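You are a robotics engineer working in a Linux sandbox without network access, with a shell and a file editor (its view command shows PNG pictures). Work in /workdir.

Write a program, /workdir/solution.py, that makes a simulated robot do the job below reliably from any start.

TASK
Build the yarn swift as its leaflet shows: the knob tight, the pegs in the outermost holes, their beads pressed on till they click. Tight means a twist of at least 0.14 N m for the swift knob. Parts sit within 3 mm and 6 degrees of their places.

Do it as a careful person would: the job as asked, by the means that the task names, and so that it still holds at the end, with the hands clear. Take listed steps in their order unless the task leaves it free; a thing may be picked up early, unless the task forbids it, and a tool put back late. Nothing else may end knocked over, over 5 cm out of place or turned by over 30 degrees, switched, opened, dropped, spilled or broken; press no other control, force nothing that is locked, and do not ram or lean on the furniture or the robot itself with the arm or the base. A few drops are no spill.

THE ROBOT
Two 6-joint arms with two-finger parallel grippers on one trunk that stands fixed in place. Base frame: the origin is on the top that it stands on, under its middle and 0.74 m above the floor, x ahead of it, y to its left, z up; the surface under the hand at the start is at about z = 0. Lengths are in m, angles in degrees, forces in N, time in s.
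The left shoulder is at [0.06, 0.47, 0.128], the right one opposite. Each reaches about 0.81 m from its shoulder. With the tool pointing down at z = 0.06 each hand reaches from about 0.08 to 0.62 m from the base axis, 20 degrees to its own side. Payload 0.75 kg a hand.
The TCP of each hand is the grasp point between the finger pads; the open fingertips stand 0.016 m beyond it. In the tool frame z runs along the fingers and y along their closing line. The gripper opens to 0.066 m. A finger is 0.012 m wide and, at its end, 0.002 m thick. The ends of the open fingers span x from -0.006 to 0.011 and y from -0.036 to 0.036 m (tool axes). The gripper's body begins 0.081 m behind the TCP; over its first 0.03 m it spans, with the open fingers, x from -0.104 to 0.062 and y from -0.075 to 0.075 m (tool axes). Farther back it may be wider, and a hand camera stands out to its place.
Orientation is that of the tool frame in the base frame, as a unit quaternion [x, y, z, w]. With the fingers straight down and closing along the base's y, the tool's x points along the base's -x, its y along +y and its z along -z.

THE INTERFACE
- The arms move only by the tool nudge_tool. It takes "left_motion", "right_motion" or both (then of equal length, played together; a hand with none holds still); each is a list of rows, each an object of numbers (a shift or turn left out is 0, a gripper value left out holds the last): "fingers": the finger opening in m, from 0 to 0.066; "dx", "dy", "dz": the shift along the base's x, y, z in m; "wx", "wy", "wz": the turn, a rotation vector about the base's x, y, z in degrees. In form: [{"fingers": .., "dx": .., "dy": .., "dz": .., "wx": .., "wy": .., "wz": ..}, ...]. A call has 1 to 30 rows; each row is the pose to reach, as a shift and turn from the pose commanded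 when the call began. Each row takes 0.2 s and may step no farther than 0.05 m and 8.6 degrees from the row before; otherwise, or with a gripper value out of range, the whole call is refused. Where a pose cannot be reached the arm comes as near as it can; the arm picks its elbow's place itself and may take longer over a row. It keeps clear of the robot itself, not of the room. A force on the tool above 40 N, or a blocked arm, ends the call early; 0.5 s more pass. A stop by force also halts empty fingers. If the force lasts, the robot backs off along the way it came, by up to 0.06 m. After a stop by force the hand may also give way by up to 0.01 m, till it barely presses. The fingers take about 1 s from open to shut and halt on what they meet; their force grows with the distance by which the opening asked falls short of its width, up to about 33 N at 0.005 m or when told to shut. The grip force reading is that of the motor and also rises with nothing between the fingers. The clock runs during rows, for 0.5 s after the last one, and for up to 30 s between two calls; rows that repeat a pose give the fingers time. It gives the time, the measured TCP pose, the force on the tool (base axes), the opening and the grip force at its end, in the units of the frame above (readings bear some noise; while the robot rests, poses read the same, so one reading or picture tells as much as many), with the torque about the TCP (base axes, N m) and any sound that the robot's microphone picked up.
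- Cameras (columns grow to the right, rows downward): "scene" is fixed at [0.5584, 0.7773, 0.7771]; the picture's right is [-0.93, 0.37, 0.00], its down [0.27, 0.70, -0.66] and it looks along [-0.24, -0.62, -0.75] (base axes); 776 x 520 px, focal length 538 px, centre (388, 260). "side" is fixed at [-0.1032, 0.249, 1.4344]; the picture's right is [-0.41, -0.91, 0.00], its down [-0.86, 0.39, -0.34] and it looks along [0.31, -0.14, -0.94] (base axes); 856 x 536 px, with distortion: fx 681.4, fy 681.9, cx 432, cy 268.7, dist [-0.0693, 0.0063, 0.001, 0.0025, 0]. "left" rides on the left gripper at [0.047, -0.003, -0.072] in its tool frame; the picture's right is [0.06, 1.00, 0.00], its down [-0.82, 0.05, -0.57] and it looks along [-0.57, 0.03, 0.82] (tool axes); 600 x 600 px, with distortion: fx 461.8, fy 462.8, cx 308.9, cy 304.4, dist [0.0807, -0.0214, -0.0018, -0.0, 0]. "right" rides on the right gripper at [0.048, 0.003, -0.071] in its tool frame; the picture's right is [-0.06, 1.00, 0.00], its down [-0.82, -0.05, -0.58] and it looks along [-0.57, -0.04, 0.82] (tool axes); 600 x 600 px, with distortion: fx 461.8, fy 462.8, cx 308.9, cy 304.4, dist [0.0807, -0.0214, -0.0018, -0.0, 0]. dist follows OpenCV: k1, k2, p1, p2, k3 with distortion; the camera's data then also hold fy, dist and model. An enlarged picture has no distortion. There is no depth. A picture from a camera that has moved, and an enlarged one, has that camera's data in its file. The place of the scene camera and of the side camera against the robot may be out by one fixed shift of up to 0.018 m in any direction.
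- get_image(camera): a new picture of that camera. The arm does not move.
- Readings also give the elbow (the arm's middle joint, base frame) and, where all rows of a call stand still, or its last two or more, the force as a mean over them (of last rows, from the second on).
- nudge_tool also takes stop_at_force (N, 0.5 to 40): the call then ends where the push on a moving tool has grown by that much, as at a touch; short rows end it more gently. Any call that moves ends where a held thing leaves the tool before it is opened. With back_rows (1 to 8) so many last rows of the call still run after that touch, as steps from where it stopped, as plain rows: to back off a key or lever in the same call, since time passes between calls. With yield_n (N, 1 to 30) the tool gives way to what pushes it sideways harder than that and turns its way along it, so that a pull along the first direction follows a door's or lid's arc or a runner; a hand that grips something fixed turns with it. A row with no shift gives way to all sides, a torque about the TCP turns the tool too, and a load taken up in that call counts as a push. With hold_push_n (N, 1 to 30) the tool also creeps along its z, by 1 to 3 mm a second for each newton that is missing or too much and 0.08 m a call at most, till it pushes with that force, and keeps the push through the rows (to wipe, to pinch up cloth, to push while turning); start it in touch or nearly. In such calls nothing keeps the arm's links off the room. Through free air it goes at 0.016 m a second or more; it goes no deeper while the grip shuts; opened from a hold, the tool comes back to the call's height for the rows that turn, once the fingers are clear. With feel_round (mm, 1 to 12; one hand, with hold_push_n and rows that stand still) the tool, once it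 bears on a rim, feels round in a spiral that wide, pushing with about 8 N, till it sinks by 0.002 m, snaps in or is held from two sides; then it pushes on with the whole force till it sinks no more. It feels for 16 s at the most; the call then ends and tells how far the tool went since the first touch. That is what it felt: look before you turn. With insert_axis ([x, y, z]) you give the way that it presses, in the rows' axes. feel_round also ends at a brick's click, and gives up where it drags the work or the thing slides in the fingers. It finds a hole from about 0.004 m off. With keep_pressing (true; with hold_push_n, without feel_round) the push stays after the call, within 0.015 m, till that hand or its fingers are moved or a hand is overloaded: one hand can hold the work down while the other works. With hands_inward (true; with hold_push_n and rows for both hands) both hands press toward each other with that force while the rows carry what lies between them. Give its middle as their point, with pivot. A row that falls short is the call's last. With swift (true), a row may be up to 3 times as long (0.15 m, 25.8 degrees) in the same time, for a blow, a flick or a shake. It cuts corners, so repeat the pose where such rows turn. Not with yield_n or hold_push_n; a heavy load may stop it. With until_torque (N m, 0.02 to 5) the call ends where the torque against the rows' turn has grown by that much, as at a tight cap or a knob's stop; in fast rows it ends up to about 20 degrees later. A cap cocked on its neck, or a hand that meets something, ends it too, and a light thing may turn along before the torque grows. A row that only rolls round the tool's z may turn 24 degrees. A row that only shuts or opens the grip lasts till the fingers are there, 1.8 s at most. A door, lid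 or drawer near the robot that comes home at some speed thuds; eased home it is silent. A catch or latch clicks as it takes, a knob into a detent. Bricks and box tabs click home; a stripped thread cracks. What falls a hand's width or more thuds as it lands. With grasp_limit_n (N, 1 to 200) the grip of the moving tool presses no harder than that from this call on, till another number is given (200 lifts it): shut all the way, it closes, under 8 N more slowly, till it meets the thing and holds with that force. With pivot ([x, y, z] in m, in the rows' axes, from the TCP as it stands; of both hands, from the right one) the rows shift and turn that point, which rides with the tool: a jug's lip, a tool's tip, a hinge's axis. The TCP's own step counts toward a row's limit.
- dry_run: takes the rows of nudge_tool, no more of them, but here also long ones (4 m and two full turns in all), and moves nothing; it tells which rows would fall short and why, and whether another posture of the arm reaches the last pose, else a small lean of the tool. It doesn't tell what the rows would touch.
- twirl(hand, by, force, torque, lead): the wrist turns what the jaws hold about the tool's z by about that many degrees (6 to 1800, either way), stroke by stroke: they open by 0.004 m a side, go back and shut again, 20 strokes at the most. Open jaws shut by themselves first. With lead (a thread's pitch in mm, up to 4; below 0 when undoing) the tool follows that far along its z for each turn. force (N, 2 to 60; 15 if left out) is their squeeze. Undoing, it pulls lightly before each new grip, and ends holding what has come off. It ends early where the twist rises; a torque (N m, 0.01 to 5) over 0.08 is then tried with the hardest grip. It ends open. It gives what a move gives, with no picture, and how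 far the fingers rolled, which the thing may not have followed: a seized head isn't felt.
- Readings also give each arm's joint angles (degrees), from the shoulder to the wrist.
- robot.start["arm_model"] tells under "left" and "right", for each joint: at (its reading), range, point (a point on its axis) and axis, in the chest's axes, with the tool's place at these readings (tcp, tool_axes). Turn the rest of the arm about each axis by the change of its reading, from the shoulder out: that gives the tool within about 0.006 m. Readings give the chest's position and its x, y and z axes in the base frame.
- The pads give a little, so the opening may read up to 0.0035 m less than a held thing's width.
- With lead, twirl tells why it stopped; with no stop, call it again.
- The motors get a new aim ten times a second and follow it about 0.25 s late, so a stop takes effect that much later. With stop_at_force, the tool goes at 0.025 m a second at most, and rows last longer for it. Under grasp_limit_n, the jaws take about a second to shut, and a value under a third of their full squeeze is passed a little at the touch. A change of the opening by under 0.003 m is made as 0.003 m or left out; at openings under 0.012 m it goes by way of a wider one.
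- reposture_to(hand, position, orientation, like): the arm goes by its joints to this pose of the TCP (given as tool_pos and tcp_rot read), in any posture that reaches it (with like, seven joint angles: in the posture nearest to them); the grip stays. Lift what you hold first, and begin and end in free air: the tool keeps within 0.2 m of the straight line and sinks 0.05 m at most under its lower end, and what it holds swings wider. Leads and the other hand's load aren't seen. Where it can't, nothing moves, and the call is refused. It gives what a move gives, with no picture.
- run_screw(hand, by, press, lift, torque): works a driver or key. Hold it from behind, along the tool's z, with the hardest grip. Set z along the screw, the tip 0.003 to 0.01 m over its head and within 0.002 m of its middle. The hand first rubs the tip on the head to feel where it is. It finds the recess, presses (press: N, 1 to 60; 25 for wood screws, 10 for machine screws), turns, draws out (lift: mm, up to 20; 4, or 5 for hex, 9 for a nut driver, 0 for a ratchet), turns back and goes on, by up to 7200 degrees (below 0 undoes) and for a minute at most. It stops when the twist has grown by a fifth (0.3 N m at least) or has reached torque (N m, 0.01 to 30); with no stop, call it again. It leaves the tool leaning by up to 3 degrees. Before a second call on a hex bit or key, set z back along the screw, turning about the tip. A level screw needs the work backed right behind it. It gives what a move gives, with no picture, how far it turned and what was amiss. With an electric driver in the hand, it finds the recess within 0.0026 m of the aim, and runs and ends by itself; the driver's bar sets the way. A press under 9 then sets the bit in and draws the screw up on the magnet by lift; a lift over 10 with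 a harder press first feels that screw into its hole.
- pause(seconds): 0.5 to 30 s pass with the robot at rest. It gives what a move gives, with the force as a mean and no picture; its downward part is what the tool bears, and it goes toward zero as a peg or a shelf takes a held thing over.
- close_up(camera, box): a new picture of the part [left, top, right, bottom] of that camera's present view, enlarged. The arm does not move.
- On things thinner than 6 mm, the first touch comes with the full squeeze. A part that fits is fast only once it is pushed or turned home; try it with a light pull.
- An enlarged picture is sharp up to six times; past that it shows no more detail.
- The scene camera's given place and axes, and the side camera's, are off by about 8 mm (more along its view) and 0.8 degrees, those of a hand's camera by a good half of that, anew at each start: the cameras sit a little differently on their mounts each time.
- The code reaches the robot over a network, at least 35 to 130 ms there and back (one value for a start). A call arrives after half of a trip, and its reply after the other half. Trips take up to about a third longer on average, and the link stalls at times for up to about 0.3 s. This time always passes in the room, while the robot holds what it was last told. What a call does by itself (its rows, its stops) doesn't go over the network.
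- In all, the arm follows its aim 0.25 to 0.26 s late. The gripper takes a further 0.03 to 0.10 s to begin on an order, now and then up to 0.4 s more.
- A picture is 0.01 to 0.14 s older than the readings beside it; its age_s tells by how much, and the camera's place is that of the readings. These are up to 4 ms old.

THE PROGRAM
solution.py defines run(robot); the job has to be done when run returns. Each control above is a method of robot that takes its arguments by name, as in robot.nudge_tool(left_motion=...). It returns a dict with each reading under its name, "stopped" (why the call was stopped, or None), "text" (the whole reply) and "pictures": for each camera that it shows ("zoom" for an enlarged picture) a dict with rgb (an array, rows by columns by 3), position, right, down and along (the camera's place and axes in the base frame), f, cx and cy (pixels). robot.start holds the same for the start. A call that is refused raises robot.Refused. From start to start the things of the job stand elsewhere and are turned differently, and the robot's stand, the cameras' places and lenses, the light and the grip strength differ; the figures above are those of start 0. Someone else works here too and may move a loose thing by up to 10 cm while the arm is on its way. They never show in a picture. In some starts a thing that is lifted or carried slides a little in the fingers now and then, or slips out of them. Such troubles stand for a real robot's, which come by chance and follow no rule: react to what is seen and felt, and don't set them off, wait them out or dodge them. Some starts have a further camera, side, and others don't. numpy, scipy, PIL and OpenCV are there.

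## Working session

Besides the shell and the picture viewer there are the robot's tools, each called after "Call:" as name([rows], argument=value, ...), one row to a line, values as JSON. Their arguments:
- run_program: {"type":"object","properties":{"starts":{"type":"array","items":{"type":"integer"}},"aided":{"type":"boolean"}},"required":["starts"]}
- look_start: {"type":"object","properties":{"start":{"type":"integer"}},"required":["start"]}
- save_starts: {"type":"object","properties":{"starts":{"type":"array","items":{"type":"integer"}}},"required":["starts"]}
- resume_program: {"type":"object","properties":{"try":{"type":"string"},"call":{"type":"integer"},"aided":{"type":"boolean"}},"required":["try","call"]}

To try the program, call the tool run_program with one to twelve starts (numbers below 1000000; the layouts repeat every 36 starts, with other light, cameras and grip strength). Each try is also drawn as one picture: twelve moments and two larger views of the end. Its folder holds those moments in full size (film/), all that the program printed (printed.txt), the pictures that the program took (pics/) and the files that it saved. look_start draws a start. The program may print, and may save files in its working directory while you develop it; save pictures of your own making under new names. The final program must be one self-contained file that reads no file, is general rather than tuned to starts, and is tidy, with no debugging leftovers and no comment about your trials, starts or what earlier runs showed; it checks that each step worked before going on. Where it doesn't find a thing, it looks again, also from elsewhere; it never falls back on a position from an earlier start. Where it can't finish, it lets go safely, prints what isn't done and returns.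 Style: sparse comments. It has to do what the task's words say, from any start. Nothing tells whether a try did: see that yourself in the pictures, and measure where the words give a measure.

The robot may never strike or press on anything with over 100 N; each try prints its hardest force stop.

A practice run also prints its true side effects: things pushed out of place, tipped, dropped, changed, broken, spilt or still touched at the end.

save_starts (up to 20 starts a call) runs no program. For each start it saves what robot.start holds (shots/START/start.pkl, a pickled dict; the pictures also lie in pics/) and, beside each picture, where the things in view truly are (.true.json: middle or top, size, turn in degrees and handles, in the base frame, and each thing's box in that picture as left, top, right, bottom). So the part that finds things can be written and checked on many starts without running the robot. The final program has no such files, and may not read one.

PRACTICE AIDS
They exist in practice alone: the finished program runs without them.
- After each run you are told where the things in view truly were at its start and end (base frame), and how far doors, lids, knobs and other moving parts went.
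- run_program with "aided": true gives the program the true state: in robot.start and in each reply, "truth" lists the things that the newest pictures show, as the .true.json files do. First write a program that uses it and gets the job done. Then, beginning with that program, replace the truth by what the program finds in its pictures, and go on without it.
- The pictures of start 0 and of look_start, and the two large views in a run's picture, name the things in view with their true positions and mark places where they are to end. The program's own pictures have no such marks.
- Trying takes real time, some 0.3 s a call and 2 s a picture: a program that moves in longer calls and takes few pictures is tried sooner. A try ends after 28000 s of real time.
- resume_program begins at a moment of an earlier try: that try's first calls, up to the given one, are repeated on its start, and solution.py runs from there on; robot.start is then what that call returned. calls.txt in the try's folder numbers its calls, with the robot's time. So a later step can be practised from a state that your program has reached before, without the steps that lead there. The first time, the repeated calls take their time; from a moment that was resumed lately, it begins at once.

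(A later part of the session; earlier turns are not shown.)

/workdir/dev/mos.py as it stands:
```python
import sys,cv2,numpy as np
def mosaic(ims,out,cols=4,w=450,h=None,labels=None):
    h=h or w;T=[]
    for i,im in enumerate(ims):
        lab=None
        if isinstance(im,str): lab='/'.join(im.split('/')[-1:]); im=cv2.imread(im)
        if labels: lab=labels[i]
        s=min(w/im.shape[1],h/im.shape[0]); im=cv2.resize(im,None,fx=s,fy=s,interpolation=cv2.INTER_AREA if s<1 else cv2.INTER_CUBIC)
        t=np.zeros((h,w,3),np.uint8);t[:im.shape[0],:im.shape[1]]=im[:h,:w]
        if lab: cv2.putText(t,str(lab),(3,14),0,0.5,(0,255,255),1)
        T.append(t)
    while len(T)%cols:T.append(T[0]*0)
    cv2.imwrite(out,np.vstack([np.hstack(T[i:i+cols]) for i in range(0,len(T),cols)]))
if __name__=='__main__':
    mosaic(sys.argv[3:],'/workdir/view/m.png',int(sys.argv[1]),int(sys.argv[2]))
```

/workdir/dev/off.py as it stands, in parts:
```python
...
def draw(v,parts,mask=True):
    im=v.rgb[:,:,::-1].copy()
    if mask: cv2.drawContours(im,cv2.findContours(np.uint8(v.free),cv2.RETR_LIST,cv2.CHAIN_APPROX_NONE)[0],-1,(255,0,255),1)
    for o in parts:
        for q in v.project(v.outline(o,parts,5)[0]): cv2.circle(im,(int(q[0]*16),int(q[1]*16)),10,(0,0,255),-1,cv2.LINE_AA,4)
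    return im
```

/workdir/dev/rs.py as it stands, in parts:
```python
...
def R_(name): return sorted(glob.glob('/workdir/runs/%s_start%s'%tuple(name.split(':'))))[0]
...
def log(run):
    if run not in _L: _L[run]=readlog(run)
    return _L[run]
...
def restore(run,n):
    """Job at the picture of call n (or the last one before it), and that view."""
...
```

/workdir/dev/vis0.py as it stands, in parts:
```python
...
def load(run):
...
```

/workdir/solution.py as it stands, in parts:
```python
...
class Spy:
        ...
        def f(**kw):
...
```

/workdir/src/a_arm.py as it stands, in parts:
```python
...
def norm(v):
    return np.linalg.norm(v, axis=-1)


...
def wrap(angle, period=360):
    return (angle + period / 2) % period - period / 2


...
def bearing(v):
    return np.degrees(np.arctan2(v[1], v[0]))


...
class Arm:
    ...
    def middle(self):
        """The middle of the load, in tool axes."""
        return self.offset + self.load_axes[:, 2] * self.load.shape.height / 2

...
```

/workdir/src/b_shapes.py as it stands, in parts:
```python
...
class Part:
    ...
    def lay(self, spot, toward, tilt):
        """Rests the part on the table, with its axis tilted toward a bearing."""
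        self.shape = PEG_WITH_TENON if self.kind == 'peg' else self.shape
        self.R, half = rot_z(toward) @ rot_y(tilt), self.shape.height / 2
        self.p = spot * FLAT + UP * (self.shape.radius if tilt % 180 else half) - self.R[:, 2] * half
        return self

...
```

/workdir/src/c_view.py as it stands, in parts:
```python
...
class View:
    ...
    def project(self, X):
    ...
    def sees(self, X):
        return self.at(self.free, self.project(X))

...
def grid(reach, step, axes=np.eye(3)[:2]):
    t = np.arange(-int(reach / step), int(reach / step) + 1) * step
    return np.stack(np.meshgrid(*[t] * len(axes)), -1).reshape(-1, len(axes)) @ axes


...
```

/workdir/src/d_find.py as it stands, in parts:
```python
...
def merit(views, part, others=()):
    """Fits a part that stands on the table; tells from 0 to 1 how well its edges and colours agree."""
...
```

```bash
cd /workdir && cut -c1-170 runs/038_start13/trace.txt | awk '($1>=600 && $1<=760)' | grep -v "^ " | grep -v "track foot\|lifted\|peg peg" | head -90; cut -c1-170 runs/038_start26/trace.txt | awk '($1>=100 && $1<=165)' | grep -v "track foot"; cd dev;  python3 rs.py s450 038:26 97 100 109 112
```

```text
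603 905s load bead [272.2,-150.1,203.8] err[4.4,1.7,0.8] tilt17/1.7 r g22.4 F[-3.8,-8.3,-3.1] off[3.6,0.5,12.3] met=0.67
607 910s aim bead [272.2,-150.1,203.8] r g22.4 F[-1.9,-0.9,-0.8] miss=[-0.2,0.5,4.3] X=[273.5,-152.0,171.1]
608 911s peck miss=[-0.1,-0.3,2.7]
609 912s peck miss=[0.1,-0.3,2.3]
609 912s out bead [272.2,-150.1,203.8] r g22.4 F[-2.5,-4.3,2.6] miss=[0.1,-0.3,2.3] x=[-5.7,-8.2]
611 914s load bead [272.5,-151.2,197.7] err[4.6,2.5,0.7] tilt15/1.3 r g21.6 F[-0.1,0.2,-4.8] off[3.3,0.6,11.0] met=0.72
612 916s aim bead [272.5,-151.2,197.7] r g21.6 F[3.2,8.4,2.3] miss=[-0.4,-0.1,5.2] X=[272.7,-152.6,171.2]
613 917s peck miss=[0.4,-0.2,1.7]
614 918s peck miss=[-0.5,0.0,1.1]
615 919s peck miss=[-0.1,-0.0,0.6]
615 919s out bead [272.5,-151.2,197.7] r g21.6 F[-3.8,-5.2,4.4] miss=[-0.1,-0.0,0.6] x=[-5.7,-8.2]
617 921s load bead [272.7,-153.0,196.1] err[4.7,2.7,1.1] tilt15/1.6 r g21.6 F[2.4,0.0,-5.5] off[3.5,0.9,10.7] met=0.73
617 921s FAILED the bead would not go on
628 933s load bead [253.4,-435.3,289.3] err[2.4,1.6,2.3] tilt16/0.3 r g21.6 F[-3.6,-2.3,-4.0] off[4.3,0.7,10.5] met=0.73
631 940s load bead [280.1,-401.3,34.3] err[4.1,0.8,1.3] tilt16/0.2 r g21.6 F[0.7,-0.1,3.1] off[3.5,0.9,11.7] met=0.69
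632 941s put bead [278.5,-400.6,6.5] r g21.6 F[1.3,-2.5,4.1] tilt=0 cost=0.37 miss=[-1.5,-0.6,1.2] pitch=0.10
635 943s confirm bead [278.4,-400.7,0.0] err[4.4,1.3,0.0] tilt0/0.0 score=0.68 both=[0.7]
641 958s bore bead [278.4,-400.7,0.0] score=0.00 way=[0.2,-0.2,1.0]
643 963s confirm bead [281.8,-411.6,13.1] err[4.2,1.8,1.1] tilt0/90.0 score=1.00 both=[1.0]
645 966s over bead [281.8,-411.6,13.1] r g47.8 F[-4.3,-3.3,5.4] cost5.7 pitch30 miss=[-0.1,0.2,-0.9]
647 967s load bead [283.8,-410.6,12.6] err[4.2,2.8,0.6] tilt0/90.0 r g24.4 F[0.1,0.2,3.2] off[12.9,-0.2,12.6] met=0.97
650 973s load bead [321.1,-485.1,30.4] err[3.7,1.7,1.8] tilt60/30.2 r g24.4 F[1.0,0.0,3.3] off[13.0,-0.1,14.4] met=0.97
651 974s put bead [321.2,-486.1,4.3] r g24.4 F[0.3,0.5,6.2] tilt=30 cost=1.90 miss=[-0.2,-0.3,1.6] pitch=29.75
654 977s confirm bead [328.2,-492.1,2.7] err[-3.2,13.8,1.1] tilt154/30.0 score=0.01 both=[0.0]
656 982s found bead [334.9,-498.6,0.0] err[4.9,1.4,0.0] tilt154/0.0 score=1.00
662 996s bore bead [334.9,-498.6,0.0] score=2.08 way=[0.1,0.4,0.9]
664 1004s confirm bead [334.7,-493.3,24.1] err[3.9,1.8,1.1] tilt154/156.0 score=0.56 both=[0.6]
666 1007s over bead [334.7,-493.3,24.1] r g48.0 F[-2.7,1.3,3.5] cost16.2 pitch30 miss=[0.4,-0.4,-0.1]
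668 1008s load bead [334.3,-494.6,29.5] err[3.5,1.6,3.6] tilt153/156.0 r g22.4 F[-3.9,1.6,2.3] off[13.8,-1.2,-5.7] met=0.75
672 1017s load bead [344.5,-510.4,39.1] err[4.9,0.2,1.0] tilt72/75.6 r g22.4 F[-6.7,2.4,2.1] off[12.2,-1.3,-4.6] met=0.76
677 1022s put bead [344.2,-509.3,12.8] r g22.4 F[-5.3,0.6,10.9] tilt=75 cost=2.72 miss=[-0.5,1.3,2.1] pitch=50.76
680 1025s confirm bead [338.8,-503.2,10.0] err[4.1,1.4,1.1] tilt103/75.0 score=0.28 both=[0.3]
682 1031s found bead [334.2,-493.1,0.0] err[4.2,0.9,0.0] tilt103/0.0 score=0.71
688 1046s bore bead [334.2,-493.1,0.0] score=0.53 way=[0.4,-0.8,0.4]
690 1049s confirm bead [338.5,-502.3,18.0] err[3.7,1.5,1.1] tilt103/114.0 score=0.63 both=[0.6]
692 1052s over bead [338.5,-502.3,18.0] r g48.0 F[-4.4,-0.9,5.2] cost9.9 pitch30 miss=[-0.0,0.0,-0.4]
694 1053s load bead [340.0,-502.3,20.8] err[4.2,0.6,3.9] tilt103/114.0 r g25.0 F[-3.3,-0.5,1.1] off[16.7,-0.0,6.0] met=0.54
697 1060s load bead [343.5,-506.1,30.3] err[5.0,-0.5,0.7] tilt19/30.4 r g25.0 F[1.1,-0.7,2.6] off[17.7,-0.5,7.6] met=0.59
698 1061s put bead [343.4,-505.5,4.4] r g25.0 F[2.0,0.4,2.8] tilt=30 cost=3.16 miss=[0.9,0.0,1.6] pitch=54.33
701 1064s confirm bead [345.9,-511.6,2.7] err[4.4,-0.2,1.1] tilt0/30.0 score=0.36 both=[0.4]
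708 1084s bore bead [345.9,-511.6,2.7] score=0.00 way=[0.2,-0.2,1.0]
710 1091s confirm bead [345.1,-510.5,2.7] err[3.6,1.0,1.1] tilt0/30.0 score=0.72 both=[0.7]
713 1095s over bead [345.1,-510.5,2.7] r g48.0 F[6.1,-0.2,-3.7] cost0.5 pitch0 miss=[0.6,0.3,-0.7]
715 1096s load bead [345.7,-509.9,3.8] err[3.2,1.5,2.2] tilt0/30.0 r g24.8 F[5.1,-0.8,0.2] off[-3.1,-0.3,16.4] met=0.74
718 1101s load bead [341.2,-498.0,29.5] err[3.2,0.9,1.5] tilt30/0.3 r g24.8 F[1.1,1.4,3.4] off[-4.0,0.5,17.0] met=0.90
723 1107s put bead [340.5,-499.6,3.7] r g24.8 F[-6.8,0.2,12.3] tilt=0 cost=0.25 miss=[0.6,0.4,3.6] pitch=30.06
726 1109s confirm bead [331.7,-497.1,0.0] err[3.7,0.9,0.0] tilt0/0.0 score=1.00 both=[1.0]
728 1111s confirm bead [332.2,-497.1,0.0] err[4.2,0.9,0.0] tilt0/0.0 score=0.61 both=[0.6]
733 1118s over bead [332.2,-497.1,0.0] r g47.8 F[-2.0,0.1,2.5] cost0.3 pitch0 miss=[-0.9,-0.4,-0.5]
735 1119s load bead [331.4,-496.4,2.4] err[3.4,0.6,2.4] tilt3/0.0 r g24.4 F[-2.0,-0.4,-0.4] off[2.0,0.6,16.3] met=0.83
753 1142s load bead [272.2,-150.5,197.2] err[4.4,2.3,0.2] tilt5/1.6 r g24.4 F[-3.0,-8.2,-2.5] off[1.0,0.7,16.3] met=0.83
758 1148s aim bead [272.2,-150.5,197.2] r g24.2 F[2.5,1.8,-0.3] miss=[0.5,-0.1,3.8] X=[273.1,-151.4,170.8]
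759 1149s peck miss=[-0.2,-0.1,0.3]
760 1150s peck miss=[0.5,0.6,-2.6]
100 166s load column [234.8,12.1,149.2] err[6.0,-4.1,42.3] tilt31/32.2 r g37.4 F[-6.2,-20.8,-3.4] off[1.3,-0.2,6.4] met=0.42
100 166s FAILED the column would not go on
109 179s load column [254.7,-434.4,294.6] err[-0.5,-5.5,42.8] tilt28/32.2 r g37.4 F[5.8,2.3,4.1] off[2.4,-0.3,7.1] met=0.41
112 185s load column [301.1,-440.8,44.8] err[20.3,0.3,40.8] tilt59/1.7 r g37.4 F[1.3,-0.1,8.5] off[2.6,0.0,6.2] met=0.53
117 192s put column [300.2,-441.4,15.1] r g37.4 F[-4.6,-3.2,14.4] tilt=0 cost=0.28 miss=[1.1,-1.5,2.5] pitch=33.39
120 194s confirm column [299.7,-441.7,0.0] err[22.7,-6.7,6.0] tilt90/0.0 score=0.05 both=[0.1]
122 197s found column [303.9,-439.1,20.0] err[2.5,1.3,1.0] tilt90/90.0 score=0.81
124 199s confirm column [304.0,-439.1,20.0] err[2.6,1.3,1.0] tilt90/90.0 score=0.94 both=[0.9]
126 202s over column [304.0,-439.1,20.0] r g61.9 F[-2.3,-1.9,2.9] cost15.2 pitch0 miss=[-0.5,0.0,0.5]
128 204s load column [303.7,-438.9,18.9] err[3.3,1.5,1.0] tilt90/87.4 r g39.1 F[-4.3,-2.4,0.5] off[-3.5,0.7,13.6] met=0.65
131 208s load column [311.1,-415.6,48.7] err[2.6,1.3,0.6] tilt88/90.2 r g39.1 F[-5.8,-1.1,-0.4] off[-4.5,-0.1,13.3] met=0.68
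133 211s put column [309.7,-417.5,19.4] r g39.1 F[-4.0,-0.8,3.0] tilt=90 cost=0.41 miss=[0.2,-0.7,-0.5] pitch=1.45
136 213s confirm column [308.9,-417.6,20.0] err[2.8,1.2,1.0] tilt90/90.0 score=0.96 both=[1.0]
139 220s confirm column [308.9,-417.4,20.0] err[2.7,1.3,1.0] tilt90/90.0 score=0.75 both=[0.7]
142 224s over column [308.9,-417.4,20.0] r g62.1 F[0.7,-2.2,-3.4] cost5.3 pitch40 miss=[0.7,-0.7,-0.5]
144 225s load column [310.2,-418.6,19.2] err[2.4,0.4,0.2] tilt90/90.0 r g39.1 F[1.7,-0.6,-0.2] off[5.0,-0.1,16.3] met=0.96
147 232s load column [320.9,-437.5,32.6] err[2.9,1.4,0.6] tilt180/0.1 r g39.1 F[2.6,0.7,2.7] off[4.4,-0.0,15.9] met=0.98
149 234s put column [320.8,-440.4,4.4] r g39.1 F[-4.9,-2.7,8.6] tilt=0 cost=2.78 miss=[0.8,-0.4,0.6] pitch=50.24
152 236s confirm column [320.9,-438.9,0.0] err[4.9,1.1,0.0] tilt180/0.0 score=0.19 both=[0.2]
154 242s found column [318.8,-438.4,0.0] err[2.8,1.6,0.0] tilt180/0.0 score=0.76
156 245s confirm column [319.2,-438.4,0.0] err[3.2,1.6,0.0] tilt180/0.0 score=0.66 both=[0.7]
158 248s over column [319.2,-438.4,0.0] r g61.9 F[-4.9,-1.2,5.3] cost0.3 pitch0 miss=[-0.4,-0.6,-1.2]
160 250s load column [320.6,-439.7,0.5] err[3.4,1.1,0.5] tilt179/0.5 r g37.4 F[-6.1,-3.5,5.4] off[0.1,1.1,15.7] met=0.86
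163 256s load column [233.4,16.6,139.0] err[3.3,1.7,-0.0] tilt180/0.3 r g37.4 F[-5.9,-17.4,-5.2] off[-0.7,0.7,15.7] met=0.82
164 257s aim column [233.4,16.6,139.0] r g37.4 F[3.4,13.5,3.1] miss=[0.1,0.5,5.9] X=[233.8,16.6,117.7]
```

View /workdir/view/m.png

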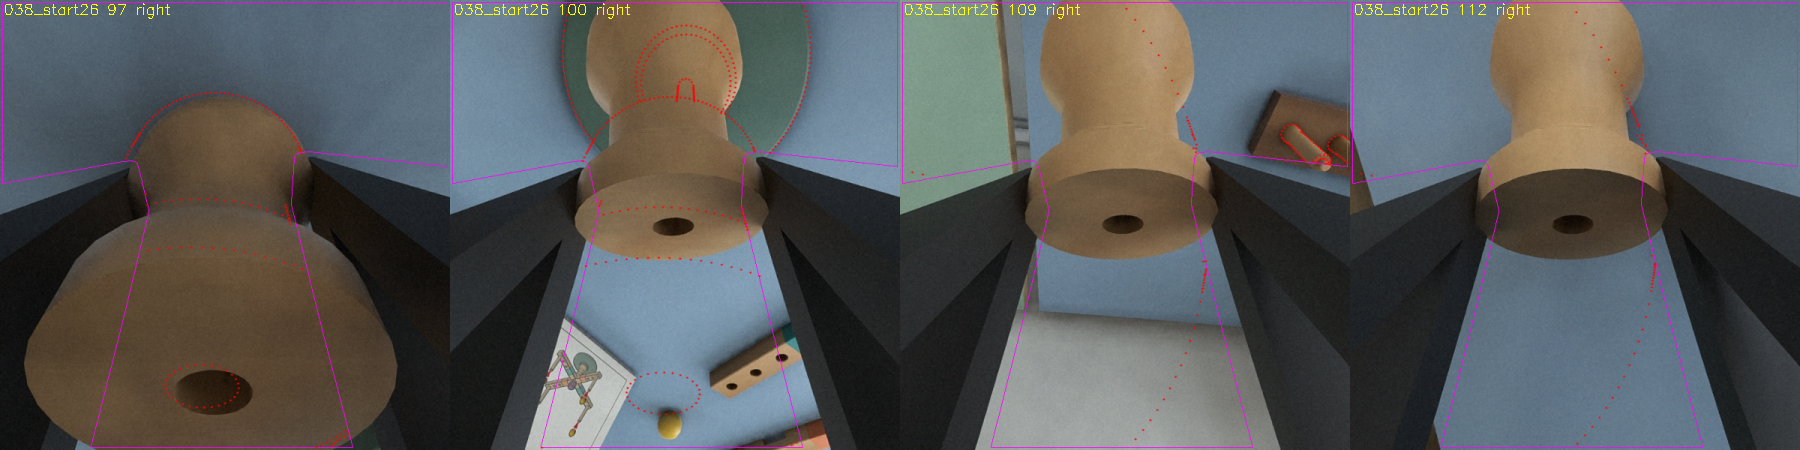

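```bash
cd /workdir && cat > dev/pg.py <<'EOF'
from rs import *
run=R_(sys.argv[1]);last=None
for l in log(run)[1:]:
    d=l[2]
    if 'truth' in d and d['pictures']:
        bad=[(t['name'][-4:],t['centre'],t['tilt']) for t in d['truth'] if t['name'] in('swift peg','peg bead') and t['centre'][2]>.12 and t['centre'][2]<.19 and t['tilt']>4]
        if bad and d['n']>int(sys.argv[2]): print(d['n'],d['stack'][2:5],bad)
EOF
cd dev; python3 pg.py 038:26 660 | head; cut -c1-175 ../runs/038_start26/trace.txt | awk '($1>=845)' | grep -v "^ " | grep -v "track foot\|lifted\|confirm" | head -40
```

```text
848 ['steady', 'set_bead', 'attempt'] [(' peg', [0.237, -0.125, 0.14], 14), ('bead', [0.245, -0.116, 0.187], 14)]
850 ['sight', 'perch', 'set_bead'] [(' peg', [0.237, -0.125, 0.14], 14), ('bead', [0.245, -0.116, 0.187], 14)]
861 ['perch', 'set_bead', 'attempt'] [(' peg', [0.238, -0.125, 0.14], 15), ('bead', [0.246, -0.115, 0.187], 15)]
865 ['leave', 'set_bead', 'attempt'] [(' peg', [0.238, -0.125, 0.14], 15), ('bead', [0.246, -0.115, 0.187], 15)]
874 ['click', 'set_bead', 'attempt'] [(' peg', [0.239, -0.125, 0.139], 16), ('bead', [0.248, -0.114, 0.186], 16)]
850 1177s load bead [234.8,170.0,198.7] err[2.2,2.2,0.6] tilt2/2.1 l g24.1 F[-3.4,8.0,-4.0] off[0.8,-0.6,19.6] met=0.77
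850 1177s peg peg [236.6,168.1,80.8] err[2.6,1.5,-0.7] tilt2/1.9 met=0.89
855 1183s aim bead [234.8,170.0,198.7] l g24.1 F[-1.0,-0.1,-0.4] miss=[-0.8,0.3,5.5] X=[236.6,171.0,169.8]
856 1184s peck miss=[-0.1,0.6,2.4]
857 1185s peck miss=[-0.2,0.9,-0.7]
858 1186s peck miss=[-0.6,1.1,-2.4]
859 1187s peck miss=[-1.2,2.2,-3.9]
860 1188s peck miss=[-1.2,2.7,-5.3]
860 1188s in bead [234.8,170.0,198.7] l g24.1 F[-1.4,2.1,1.7] miss=[-1.2,2.7,-5.3] x=[-5.8,8.1]
861 1188s load bead [235.1,173.7,164.5] err[2.3,1.6,0.5] tilt1/1.2 l g24.1 F[-1.4,2.1,1.7] off[0.9,-0.8,19.7] met=0.76
861 1188s down bead [235.1,173.7,164.5] miss=[2.8,1.5,2.8]
865 1191s seated bead [235.4,171.5,163.7] err[2.4,1.9,0.7] tilt2/2.0 met=0.98 d=[-0.8,0.9,2.1]
869 1196s press bead [235.9,170.8,161.6] l g8.4 F[-5.1,6.4,4.1] miss=[-0.5,-0.3,1.2] heard= Fh=[-0.3, -2.8, 5.5]
870 ['run', 'push', 'press', 'click'] snap 
870 1197s press bead [235.9,170.8,161.6] l g8.5 F[-2.9,5.2,12.0] miss=[0.7,-1.3,-2.8] heard=snap Fh=[-1.0, -2.7, 7.6]
874 1201s seated bead [235.0,170.7,163.5] err[2.9,2.1,0.5] tilt2/1.8 met=0.92 d=[-0.2,0.5,1.4]
```

```bash
cd /workdir/dev; cut -c1-175 ../runs/038_start26/trace.txt | awk '($1>=770 && $1<=849)' | grep -v "^ " | grep -v "confirm\|peck" | head -60; cat > pg2.py <<'EOF'
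from rs import *
run=R_(sys.argv[1]);a,b=map(int,sys.argv[2:4])
for l in log(run)[1:]:
    d=l[2]
    if a<=d['n']<=b:
        if d['pictures']: print(d['n'],'PIC',list(d['pictures']),d['stack'][2:5],[(t['centre'],t['tilt']) for t in d['truth'] if t['name']=='swift peg'])
        elif 'left_tool_pos' in d: print(d['n'],d['stack'][2:6],'L',d['left_tool_pos'],d['left_wrist_force'],'R',d['right_tool_pos'],d['right_wrist_force'])
EOF
python3 pg2.py 038:26 815 848 | cut -c1-220
```

```text
771 1075s track foot [234.3,18.5,0.0] err[2.3,1.5,0.0] tilt0/0.0 yaw90.2 tilt2.4 (-90,2) met=0.83
771 1075s seated bead [234.0,-135.1,162.5] err[3.1,1.4,0.5] tilt2/2.4 met=0.89 d=[-0.0,-0.4,1.9]
780 1091s over bead [161.3,-290.4,0.0] r g47.9 F[0.1,-1.5,3.4] cost0.3 pitch0 miss=[-0.1,-0.2,0.8]
782 1092s load bead [161.0,-290.1,0.2] err[3.0,0.9,0.2] tilt0/0.0 r g24.4 F[-1.8,-2.4,4.9] off[2.0,0.4,19.2] met=0.87
786 1100s track foot [234.2,18.5,0.0] err[2.2,1.5,0.0] tilt0/0.0 yaw89.9 tilt0.2 (-90,0) met=0.85
788 1104s track foot [234.1,18.4,0.0] err[2.1,1.4,0.0] tilt0/0.0 yaw90.0 tilt0.2 (-90,0) met=0.86
797 1116s lifted l g27.6 F[1.6,-1.5,-1.0] short=[0.0,0.0,1.0] tipped=-0.24
798 1116s track foot [234.3,17.9,0.0] err[2.3,0.9,0.0] tilt0/0.0 yaw-0.0 tilt2.3 (180,1) met=0.70
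800 1119s load bead [234.0,-136.6,195.6] err[2.5,0.2,0.6] tilt2/2.5 r g24.8 F[-4.4,-9.6,-4.8] off[1.8,0.4,19.6] met=0.84
800 1119s track foot [234.7,18.7,0.0] err[2.7,1.7,0.0] tilt0/0.0 yaw0.1 tilt2.1 (180,1) met=0.80
800 1119s peg peg [235.0,-131.7,80.0] err[2.8,1.6,-0.5] tilt2/2.2 met=0.83
805 1125s aim bead [234.0,-136.6,195.6] r g24.8 F[0.3,1.7,-0.4] miss=[0.2,-0.7,5.3] X=[234.7,-135.0,168.9]
809 1129s in bead [234.0,-136.6,195.6] r g24.8 F[0.3,-2.8,1.1] miss=[-0.0,-0.9,-4.9] x=[-5.7,-8.2]
810 1129s load bead [234.1,-136.3,164.3] err[2.2,0.6,0.3] tilt1/0.7 r g24.8 F[0.3,-2.8,1.1] off[2.3,0.7,19.3] met=0.83
810 1129s down bead [234.1,-136.3,164.3] miss=[-1.4,0.6,3.5]
814 1132s track foot [234.5,18.8,0.0] err[2.5,1.8,0.0] tilt0/0.0 yaw0.0 tilt1.6 (180,0) met=0.84
814 1132s seated bead [234.2,-135.0,164.0] err[3.1,0.7,1.0] tilt2/1.7 met=0.86 d=[0.1,-1.4,1.7]
817 1136s press bead [234.6,-134.5,162.2] r g7.6 F[-0.2,-3.5,6.7] miss=[-0.8,-0.8,1.8] heard= Fh=[-1.3, 3.3, 5.1]
818 ['run', 'push', 'press', 'click'] snap 
818 1137s press bead [234.6,-134.5,162.2] r g7.6 F[-3.4,-6.5,9.7] miss=[-0.3,0.5,-4.1] heard=snap Fh=[-2.3, 4.9, 7.6]
822 1141s track foot [234.5,18.4,0.0] err[2.5,1.4,0.0] tilt0/0.0 yaw-0.2 tilt1.3 (180,0) met=0.85
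822 1141s seated bead [233.9,-134.5,163.9] err[2.9,1.2,0.9] tilt2/1.4 met=0.95 d=[-0.3,-0.9,1.1]
830 1154s over bead [439.6,301.3,0.0] l g47.5 F[-3.5,1.3,3.2] cost0.4 pitch0 miss=[-0.8,0.2,0.3]
832 1155s load bead [439.6,301.2,-0.7] err[2.6,2.2,-0.7] tilt0/0.0 l g24.8 F[-1.7,1.7,3.0] off[1.2,-0.0,19.8] met=0.82
836 1163s track foot [234.5,17.8,0.0] err[2.5,0.8,0.0] tilt0/0.0 yaw-0.2 tilt0.1 (180,0) met=0.87
838 1165s track foot [234.7,18.5,0.0] err[2.7,1.5,0.0] tilt0/0.0 yaw-0.3 tilt0.7 (180,0) met=0.85
847 1174s lifted r g27.3 F[2.1,4.6,-1.9] short=[0.0,0.0,0.7] tipped=0.16
848 1174s track foot [234.5,18.6,0.0] err[2.5,1.6,0.0] tilt0/0.0 yaw-0.5 tilt2.2 (180,0) met=0.67
815 ['run', 'follow', 'move', 'click'] L [0.232, 0.0832, 0.1037] [0.9, -2.5, -1.5] R [0.2349, -0.1343, 0.2083] [1.4, 1.7, 2.0]
816 ['run', 'push', 'press', 'click'] L [0.2322, 0.0833, 0.1011] [-2.3, 7.1, 0.4] R [0.2343, -0.1351, 0.2085] [-0.7, -2.3, 0.3]
817 ['run', 'push', 'press', 'click'] L [0.2323, 0.083, 0.1018] [-1.3, 3.3, 5.1] R [0.235, -0.1342, 0.2036] [-0.2, -3.5, 6.7]
818 ['run', 'push', 'press', 'click'] L [0.2322, 0.0827, 0.1044] [-2.3, 4.9, 7.6] R [0.2358, -0.1324, 0.1976] [-3.4, -6.5, 9.7]
819 ['run', 'follow', 'move', 'click'] L [0.2324, 0.0824, 0.1027] [-1.4, 2.9, 3.2] R [0.2352, -0.1347, 0.2131] [-1.3, 0.1, -5.9]
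820 ['run', 'push', 'relax', 'click'] L [0.2322, 0.0828, 0.1027] [1.1, -5.1, 1.2] R [0.2353, -0.1346, 0.2134] [-0.3, -0.8, -5.4]
821 ['grip', 'click', 'set_bead', 'attempt'] L [0.2323, 0.0827, 0.1026] [1.0, -3.4, 1.4] R [0.2354, -0.1344, 0.2145] [1.7, 3.5, -1.8]
822 PIC ['right'] ['click', 'set_bead', 'attempt'] [([0.231, -0.134, 0.127], 2), ([0.382, 0.016, 0.131], 0), ([0.233, 0.166, 0.135], 2), ([0.082, 0.017, 0.131], 0)]
823 ['run', 'follow', 'drive', 'park'] L [0.2322, 0.0827, 0.1025] [1.6, -3.3, 1.5] R [0.2526, -0.4378, 0.299] [4.9, 1.6, 4.4]
824 ['run', 'push', 'relax', 'let_go_of_cross'] L [0.2322, 0.0827, 0.1025] [1.4, -3.3, 0.5] R [0.2523, -0.4378, 0.2989] [5.7, 2.8, 4.6]
825 ['grip', 'let_go_of_cross', 'set_bead', 'attempt'] L [0.2322, 0.0828, 0.1025] [0.7, -2.0, -0.1] R [0.2522, -0.4378, 0.2987] [4.7, 2.1, 4.4]
826 ['run', 'follow', 'move', 'rise'] L [0.2315, 0.0842, 0.1458] [0.0, 0.0, -5.4] R [0.2521, -0.4378, 0.2986] [4.5, 2.2, 3.1]
827 ['run', 'follow', 'drive', 'travel'] L [0.4356, 0.3015, 0.0649] [2.1, -1.5, 3.4] R [0.2519, -0.4381, 0.2982] [4.6, 2.2, 3.2]
828 PIC ['left'] ['grab', 'pick', 'fetch'] [([0.231, -0.133, 0.13], 0), ([0.382, 0.017, 0.131], 0), ([0.233, 0.167, 0.131], 0), ([0.082, 0.018, 0.131], 0)]
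829 ['run', 'follow', 'move', 'grab'] L [0.4376, 0.3023, 0.024] [2.4, 0.5, 4.7] R [0.2517, -0.4382, 0.2981] [3.1, 1.1, 2.8]
830 ['run', 'push', 'nudge', 'settle'] L [0.4369, 0.3009, 0.0201] [-3.5, 1.3, 3.2] R [0.2517, -0.4382, 0.298] [3.3, 2.0, 2.9]
831 ['grip', 'grab', 'pick', 'fetch'] L [0.437, 0.3008, 0.02] [-1.7, 1.7, 3.0] R [0.2516, -0.4382, 0.2979] [4.3, 1.6, 2.2]
832 PIC ['left'] ['grab', 'pick', 'fetch'] [([0.231, -0.133, 0.13], 0), ([0.382, 0.017, 0.131], 0), ([0.233, 0.167, 0.131], 0), ([0.082, 0.018, 0.131], 0)]
833 ['run', 'follow', 'move', 'rise'] L [0.436, 0.3011, 0.0423] [-1.1, 0.2, -5.7] R [0.2515, -0.4383, 0.2979] [3.2, 1.4, 2.8]
834 ['run', 'follow', 'drive', 'park'] L [0.2511, 0.4331, 0.3005] [5.0, -3.0, 5.4] R [0.2514, -0.4383, 0.2978] [2.5, 1.7, 1.0]
835 ['run', 'follow', 'drive', 'travel'] L [0.2505, 0.4339, 0.2998] [4.2, -2.7, 4.8] R [0.2131, -0.0501, 0.2499] [-3.2, -10.9, -5.4]
836 PIC ['right'] ['look_at', 'steady', 'set_bead'] [([0.231, -0.133, 0.13], 0), ([0.382, 0.017, 0.131], 0), ([0.233, 0.167, 0.131], 0), ([0.082, 0.018, 0.131], 0)]
837 ['run', 'follow', 'drive', 'travel'] L [0.2504, 0.4339, 0.2997] [4.3, -2.8, 3.2] R [0.2325, -0.0428, 0.1408] [0.4, 1.9, 3.7]
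838 PIC ['right'] ['steady', 'set_bead', 'attempt'] [([0.231, -0.133, 0.13], 0), ([0.382, 0.017, 0.131], 0), ([0.233, 0.167, 0.131], 0), ([0.082, 0.018, 0.131], 0)]
839 ['run', 'follow', 'move', 'steady'] L [0.2502, 0.434, 0.2995] [3.7, -2.4, 3.5] R [0.2344, -0.0435, 0.1012] [0.5, 2.1, 4.0]
840 ['run', 'follow', 'steady', 'set_bead'] L [0.2502, 0.434, 0.2994] [3.4, -2.1, 3.6] R [0.2331, -0.0435, 0.1003] [-5.9, -10.8, -2.0]
841 ['grip', 'steady', 'set_bead', 'attempt'] L [0.2501, 0.4341, 0.2994] [3.6, -2.7, 2.8] R [0.2334, -0.0432, 0.1004] [-2.2, -6.7, -0.3]
842 ['run', 'push', 'press', 'steady'] L [0.2501, 0.4341, 0.2993] [3.0, -1.7, 3.1] R [0.2338, -0.0432, 0.1007] [2.0, 4.8, -3.2]
843 ['run', 'push', 'press', 'steady'] L [0.25, 0.4341, 0.2993] [3.1, -1.3, 2.6] R [0.2339, -0.0432, 0.1009] [1.2, 2.4, -4.0]
844 ['run', 'push', 'press', 'steady'] L [0.25, 0.434, 0.2993] [3.3, -2.6, 2.7] R [0.2342, -0.0433, 0.1016] [5.1, 11.9, -3.4]
845 ['run', 'push', 'press', 'steady'] L [0.2499, 0.4341, 0.2993] [3.3, -2.7, 3.2] R [0.2342, -0.0434, 0.1026] [2.0, 5.6, -6.5]
846 ['run', 'push', 'press', 'steady'] L [0.2499, 0.4341, 0.2992] [2.3, -1.4, 1.5] R [0.2341, -0.0436, 0.1034] [3.7, 6.5, -7.9]
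847 ['run', 'push', 'relax', 'steady'] L [0.2498, 0.4341, 0.2992] [3.2, -1.5, 2.3] R [0.2341, -0.0436, 0.1036] [2.1, 4.6, -1.9]
848 PIC ['right'] ['steady', 'set_bead', 'attempt'] [([0.237, -0.125, 0.14], 14), ([0.382, 0.017, 0.131], 0), ([0.234, 0.168, 0.126], 2), ([0.082, 0.018, 0.131], 0)]
```

```bash
cd /workdir && cp solution.py /tmp/keep.py && python3 - <<'EOF'
import pickle
L=pickle.load(open('runs/038_start26/log.pkl','rb'))
calls=[(l[0],l[1]) for l in L[1:] if 838<l[2]['n']<=847]
open('solution.py','w').write('''import numpy as np
CALLS=%r
def run(robot):
    for k,(name,kw) in enumerate(CALLS):
        getattr(robot,name)(**kw)
        r=robot.get_image(camera='scene')
        print(839+k,[(t['centre'],t['tilt']) for t in r['truth'] if t['name']=='swift peg' and t['centre'][1]<-.1])
        if k in (0,2,8):
            p=r['pictures']['scene'];c=np.array([.233,-.09,.16])-p['position'];z=c@p['along'];u=p['cx']+p['f']*(c@p['right'])/z;v=p['cy']+p['f']*(c@p['down'])/z
            robot.close_up(camera='scene',box=[int(u-80),int(v-70),int(u+80),int(v+50)])
'''%calls)
EOF
head -3 runs/038_start26/calls.txt; sed -n '837,841p' runs/038_start26/calls.txt | cut -c1-100
```

```text
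1 0.8 s reposture_to
2 2.0 s nudge_tool
3 2.8 s reposture_to
837 1164.9 s nudge_tool
838 1165.0 s get_image
839 1166.8 s nudge_tool
840 1167.5 s nudge_tool
841 1168.5 s nudge_tool
```

Call:
resume_program(try="038_start26", call=838, aided=true)

```text
start 26: the program ran to its end; ended at 1175 s after 21 calls; force stops 0; side effects: swift arm up is still touched; swift bead2 is still touched; picture: runs/039_start26/film.png
truly, at the start (base frame, m): swift foot middle [0.195, 0.07, 0.059], turned -90.0 degrees; turned column middle [0.2, -0.093, 0.025], turned 42.0 degrees; bearing ring middle [0.076, -0.136, 0.005], turned -75.0 degrees; brass collar middle [0.255, -0.204, 0.005], turned 3.0 degrees; teal swift arm middle [0.197, 0.231, 0.008], turned -166.0 degrees; orange swift arm middle [0.357, 0.411, 0.008], turned 5.0 degrees; swift peg middle [0.337, -0.121, 0.054], turned -97.0 degrees; swift peg middle [0.331, -0.171, 0.054], turned -97.0 degrees; swift peg middle [0.324, -0.22, 0.054], turned -97.0 degrees; swift peg middle [0.318, -0.27, 0.054], turned -97.0 degrees; swift knob middle [0.345, -0.036, 0.01], turned -114.0 degrees; peg bead middle [0.117, -0.242, 0.012], turned 8.0 degrees; peg bead middle [0.159, -0.291, 0.012], turned -90.0 degrees; peg bead middle [0.295, 0.067, 0.012], turned 84.0 degrees; peg bead middle [0.083, 0.142, 0.012], turned -71.0 degrees; white two-by-two brick middle [0.316, 0.555, 0.012], turned 87.0 degrees
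truly, at the end (base frame, m): swift foot middle [0.232, 0.017, 0.059], turned -83.0 degrees; turned column middle [0.232, 0.017, 0.047], turned -53.0 degrees; bearing ring middle [0.232, 0.017, 0.077], turned -166.0 degrees; brass collar middle [0.232, 0.017, 0.102], turned 72.0 degrees; teal swift arm middle [0.232, 0.017, 0.089], turned 180.0 degrees; orange swift arm middle [0.232, 0.017, 0.09], turned -90.0 degrees; swift peg middle [0.232, -0.131, 0.136], turned -105.0 degrees; swift peg middle [0.382, 0.017, 0.131], turned -45.0 degrees; swift peg middle [0.233, 0.168, 0.126], turned 44.0 degrees; swift peg middle [0.082, 0.018, 0.131], turned 171.0 degrees; swift knob middle [0.232, 0.017, 0.117], turned 138.0 degrees; peg bead middle [0.082, 0.018, 0.179], turned -135.0 degrees; peg bead middle [0.232, -0.13, 0.185], turned -80.0 degrees; peg bead middle [0.25, 0.436, 0.292], turned 90.0 degrees; peg bead middle [0.382, 0.017, 0.179], turned -67.0 degrees; peg holder middle [0.325, -0.197, 0.01], turned -97.0 degrees
839 [([0.231, -0.133, 0.13], 0)]
840 [([0.231, -0.133, 0.13], 0)]
841 [([0.231, -0.133, 0.13], 0)]
842 [([0.23, -0.133, 0.132], 0)]
843 [([0.231, -0.133, 0.132], 0)]
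844 [([0.232, -0.132, 0.135], 1)]
845 [([0.232, -0.131, 0.136], 2)]
846 [([0.232, -0.131, 0.136], 2)]
847 [([0.232, -0.131, 0.136], 2)]
```

```bash
cd /workdir && cp /tmp/keep.py solution.py; ls runs/039_start26/pics | tail -14; cd dev; python3 - <<'EOF'
import glob,cv2
from mos import mosaic
fs=sorted(glob.glob('/workdir/runs/039_start26/pics/*zoom*.png'))
mosaic([cv2.imread(f) for f in fs],'/workdir/view/m.png',3,600,450,[f[-14:] for f in fs])
EOF
```

```text
904_scene.json
904_scene.png
906_scene.json
906_scene.png
908_scene.json
908_scene.png
910_scene.json
910_scene.png
912_scene.json
912_scene.png
914_scene.json
914_scene.png
915_zoom.json
915_zoom.png
```

View /workdir/view/m.png

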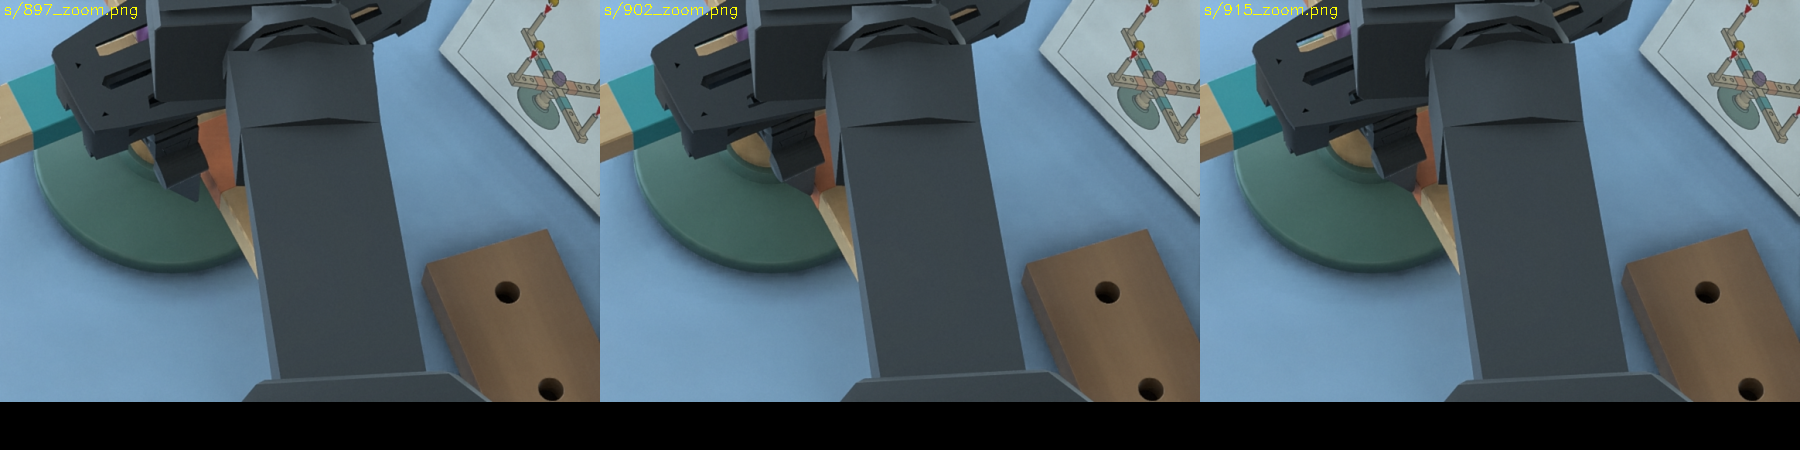

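```bash
cd /workdir/dev; python3 - <<'EOF'
from rs import *
run=R_('038:26');o=[]
for l in log(run)[1:]:
    d=l[2]
    if d['pictures'] and d['n']>660:
        P=[t for t in d['truth'] if t['name']=='swift peg'];a=[t for t in d['truth'] if t['name']=='teal swift arm']
        if len(P)==4 and a: o.append('%d:%s'%(d['n'],[int(wrap(t['yaw']-a[0]['yaw'])) for t in P]))
print(' '.join(o[::2]))
run=R_('035:5');ims=[]
for n in (888,1011,1133,1248):
    J,v=restore(run,n)
    t=[t for t in v.truth if t['name']=='swift peg' and t['tilt']>60][0];print(t)
    best=max((Part('peg',[0,0,0]).lay(np.array(t['centre'])+[.003,.002,0],a,90) for a in range(0,360,5)),key=lambda p:merit([v],p))
    print(merit([v],best),bearing(best.R[:,2]))
    u=v.project(best.p).astype(int);im=np.pad(draw(v,[best],False),((90,90),(90,90),(0,0)))[u[1]:u[1]+180,u[0]:u[0]+180];ims.append(im)
mosaic(ims,'/workdir/view/m.png',4,400,400,['']*4)
EOF
```

```text
666:[74, 134, -136, -5] 676:[74, 135, -136, -7] 684:[74, 135, -136, -7] 696:[75, 135, -135, -7] 705:[75, 135, -135, -7] 719:[74, 135, -136, -8] 730:[74, 135, -136, -8] 736:[74, 135, -136, -8] 747:[75, 135, -136, -7] 761:[75, 135, -136, -7] 778:[75, 135, -136, -9] 786:[75, 135, -136, -9] 798:[75, 135, -135, -9] 810:[75, 135, -135, -9] 822:[75, 135, -136, -9] 832:[75, 135, -136, -9] 838:[75, 135, -136, -9] 850:[-160, 134, -136, -9] 865:[-163, 134, -137, -9]
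{'name': 'swift peg', 'centre': [0.236, 0.413, 0.01], 'size': [0.016, 0.016, 0.089], 'yaw': -119.0, 'tilt': 87, 'foot_top_z': [-0.004, 0.024]}
0.4912102094429486 -26.436615481560125
{'name': 'swift peg', 'centre': [0.236, 0.431, 0.01], 'size': [0.016, 0.016, 0.089], 'yaw': -132.0, 'tilt': 87, 'foot_top_z': [-0.004, 0.024]}
0.35845303192325595 -38.65986651217065
{'name': 'swift peg', 'centre': [0.24, 0.422, 0.01], 'size': [0.016, 0.016, 0.089], 'yaw': -123.0, 'tilt': 87, 'foot_top_z': [-0.004, 0.024]}
0.3300849408589347 -29.44277905987142
{'name': 'swift peg', 'centre': [0.24, 0.418, 0.01], 'size': [0.016, 0.016, 0.089], 'yaw': -118.0, 'tilt': 87, 'foot_top_z': [-0.004, 0.024]}
0.3259515309092964 -24.334837912614905
```

View /workdir/view/m.png

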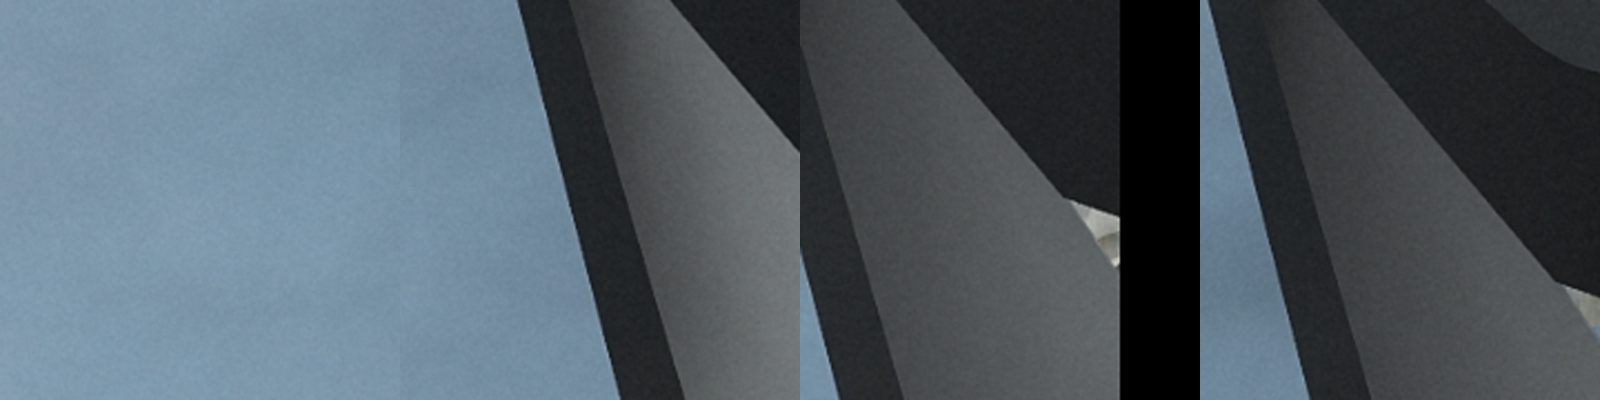

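```bash
cd /workdir/dev; python3 - <<'EOF'
from rs import *
run=R_('035:5');C=[]
for l in log(run)[1:]:
    d=l[2]
    if d['pictures'] and 870<d['n']<1290:
        t=[t for t in d['truth'] if t['name']=='swift peg' and t['tilt']>60 and t['centre'][2]<.02]
        if t:
            J,v=restore(run,d['n']);c=np.array(t[0]['centre'])+[.003,.002,0]
            if v.sees(c+grid(.04,.04)).all(): C.append((norm(v.p-c),d['n'],c))
ims=[]
for dist,n,c in sorted(C,key=lambda x:x[0])[:3]:
    J,v=restore(run,n)
    best=max((Part('peg',[0,0,0]).lay(c,a,90) for a in range(0,360,5)),key=lambda p:merit([v],p))
    print(n,dist,merit([v],best),bearing(best.R[:,2]))
    u=v.project(best.middle()).astype(int);im=np.pad(draw(v,[best],False),((120,120),(120,120),(0,0)))[u[1]:u[1]+240,u[0]:u[0]+240];ims.append(im)
mosaic(ims,'/workdir/view/m.png',3,500,500,['']*4)
EOF
```

```text
Traceback (most recent call last):
  File "<stdin>", line 16, in <module>
  File "/workdir/dev/mos.py", line 13, in mosaic
    cv2.imwrite(out,np.vstack([np.hstack(T[i:i+cols]) for i in range(0,len(T),cols)]))
                    ~~~~~~~~~^^^^^^^^^^^^^^^^^^^^^^^^^^^^^^^^^^^^^^^^^^^^^^^^^^^^^^^^
ValueError: need at least one array to concatenate
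```

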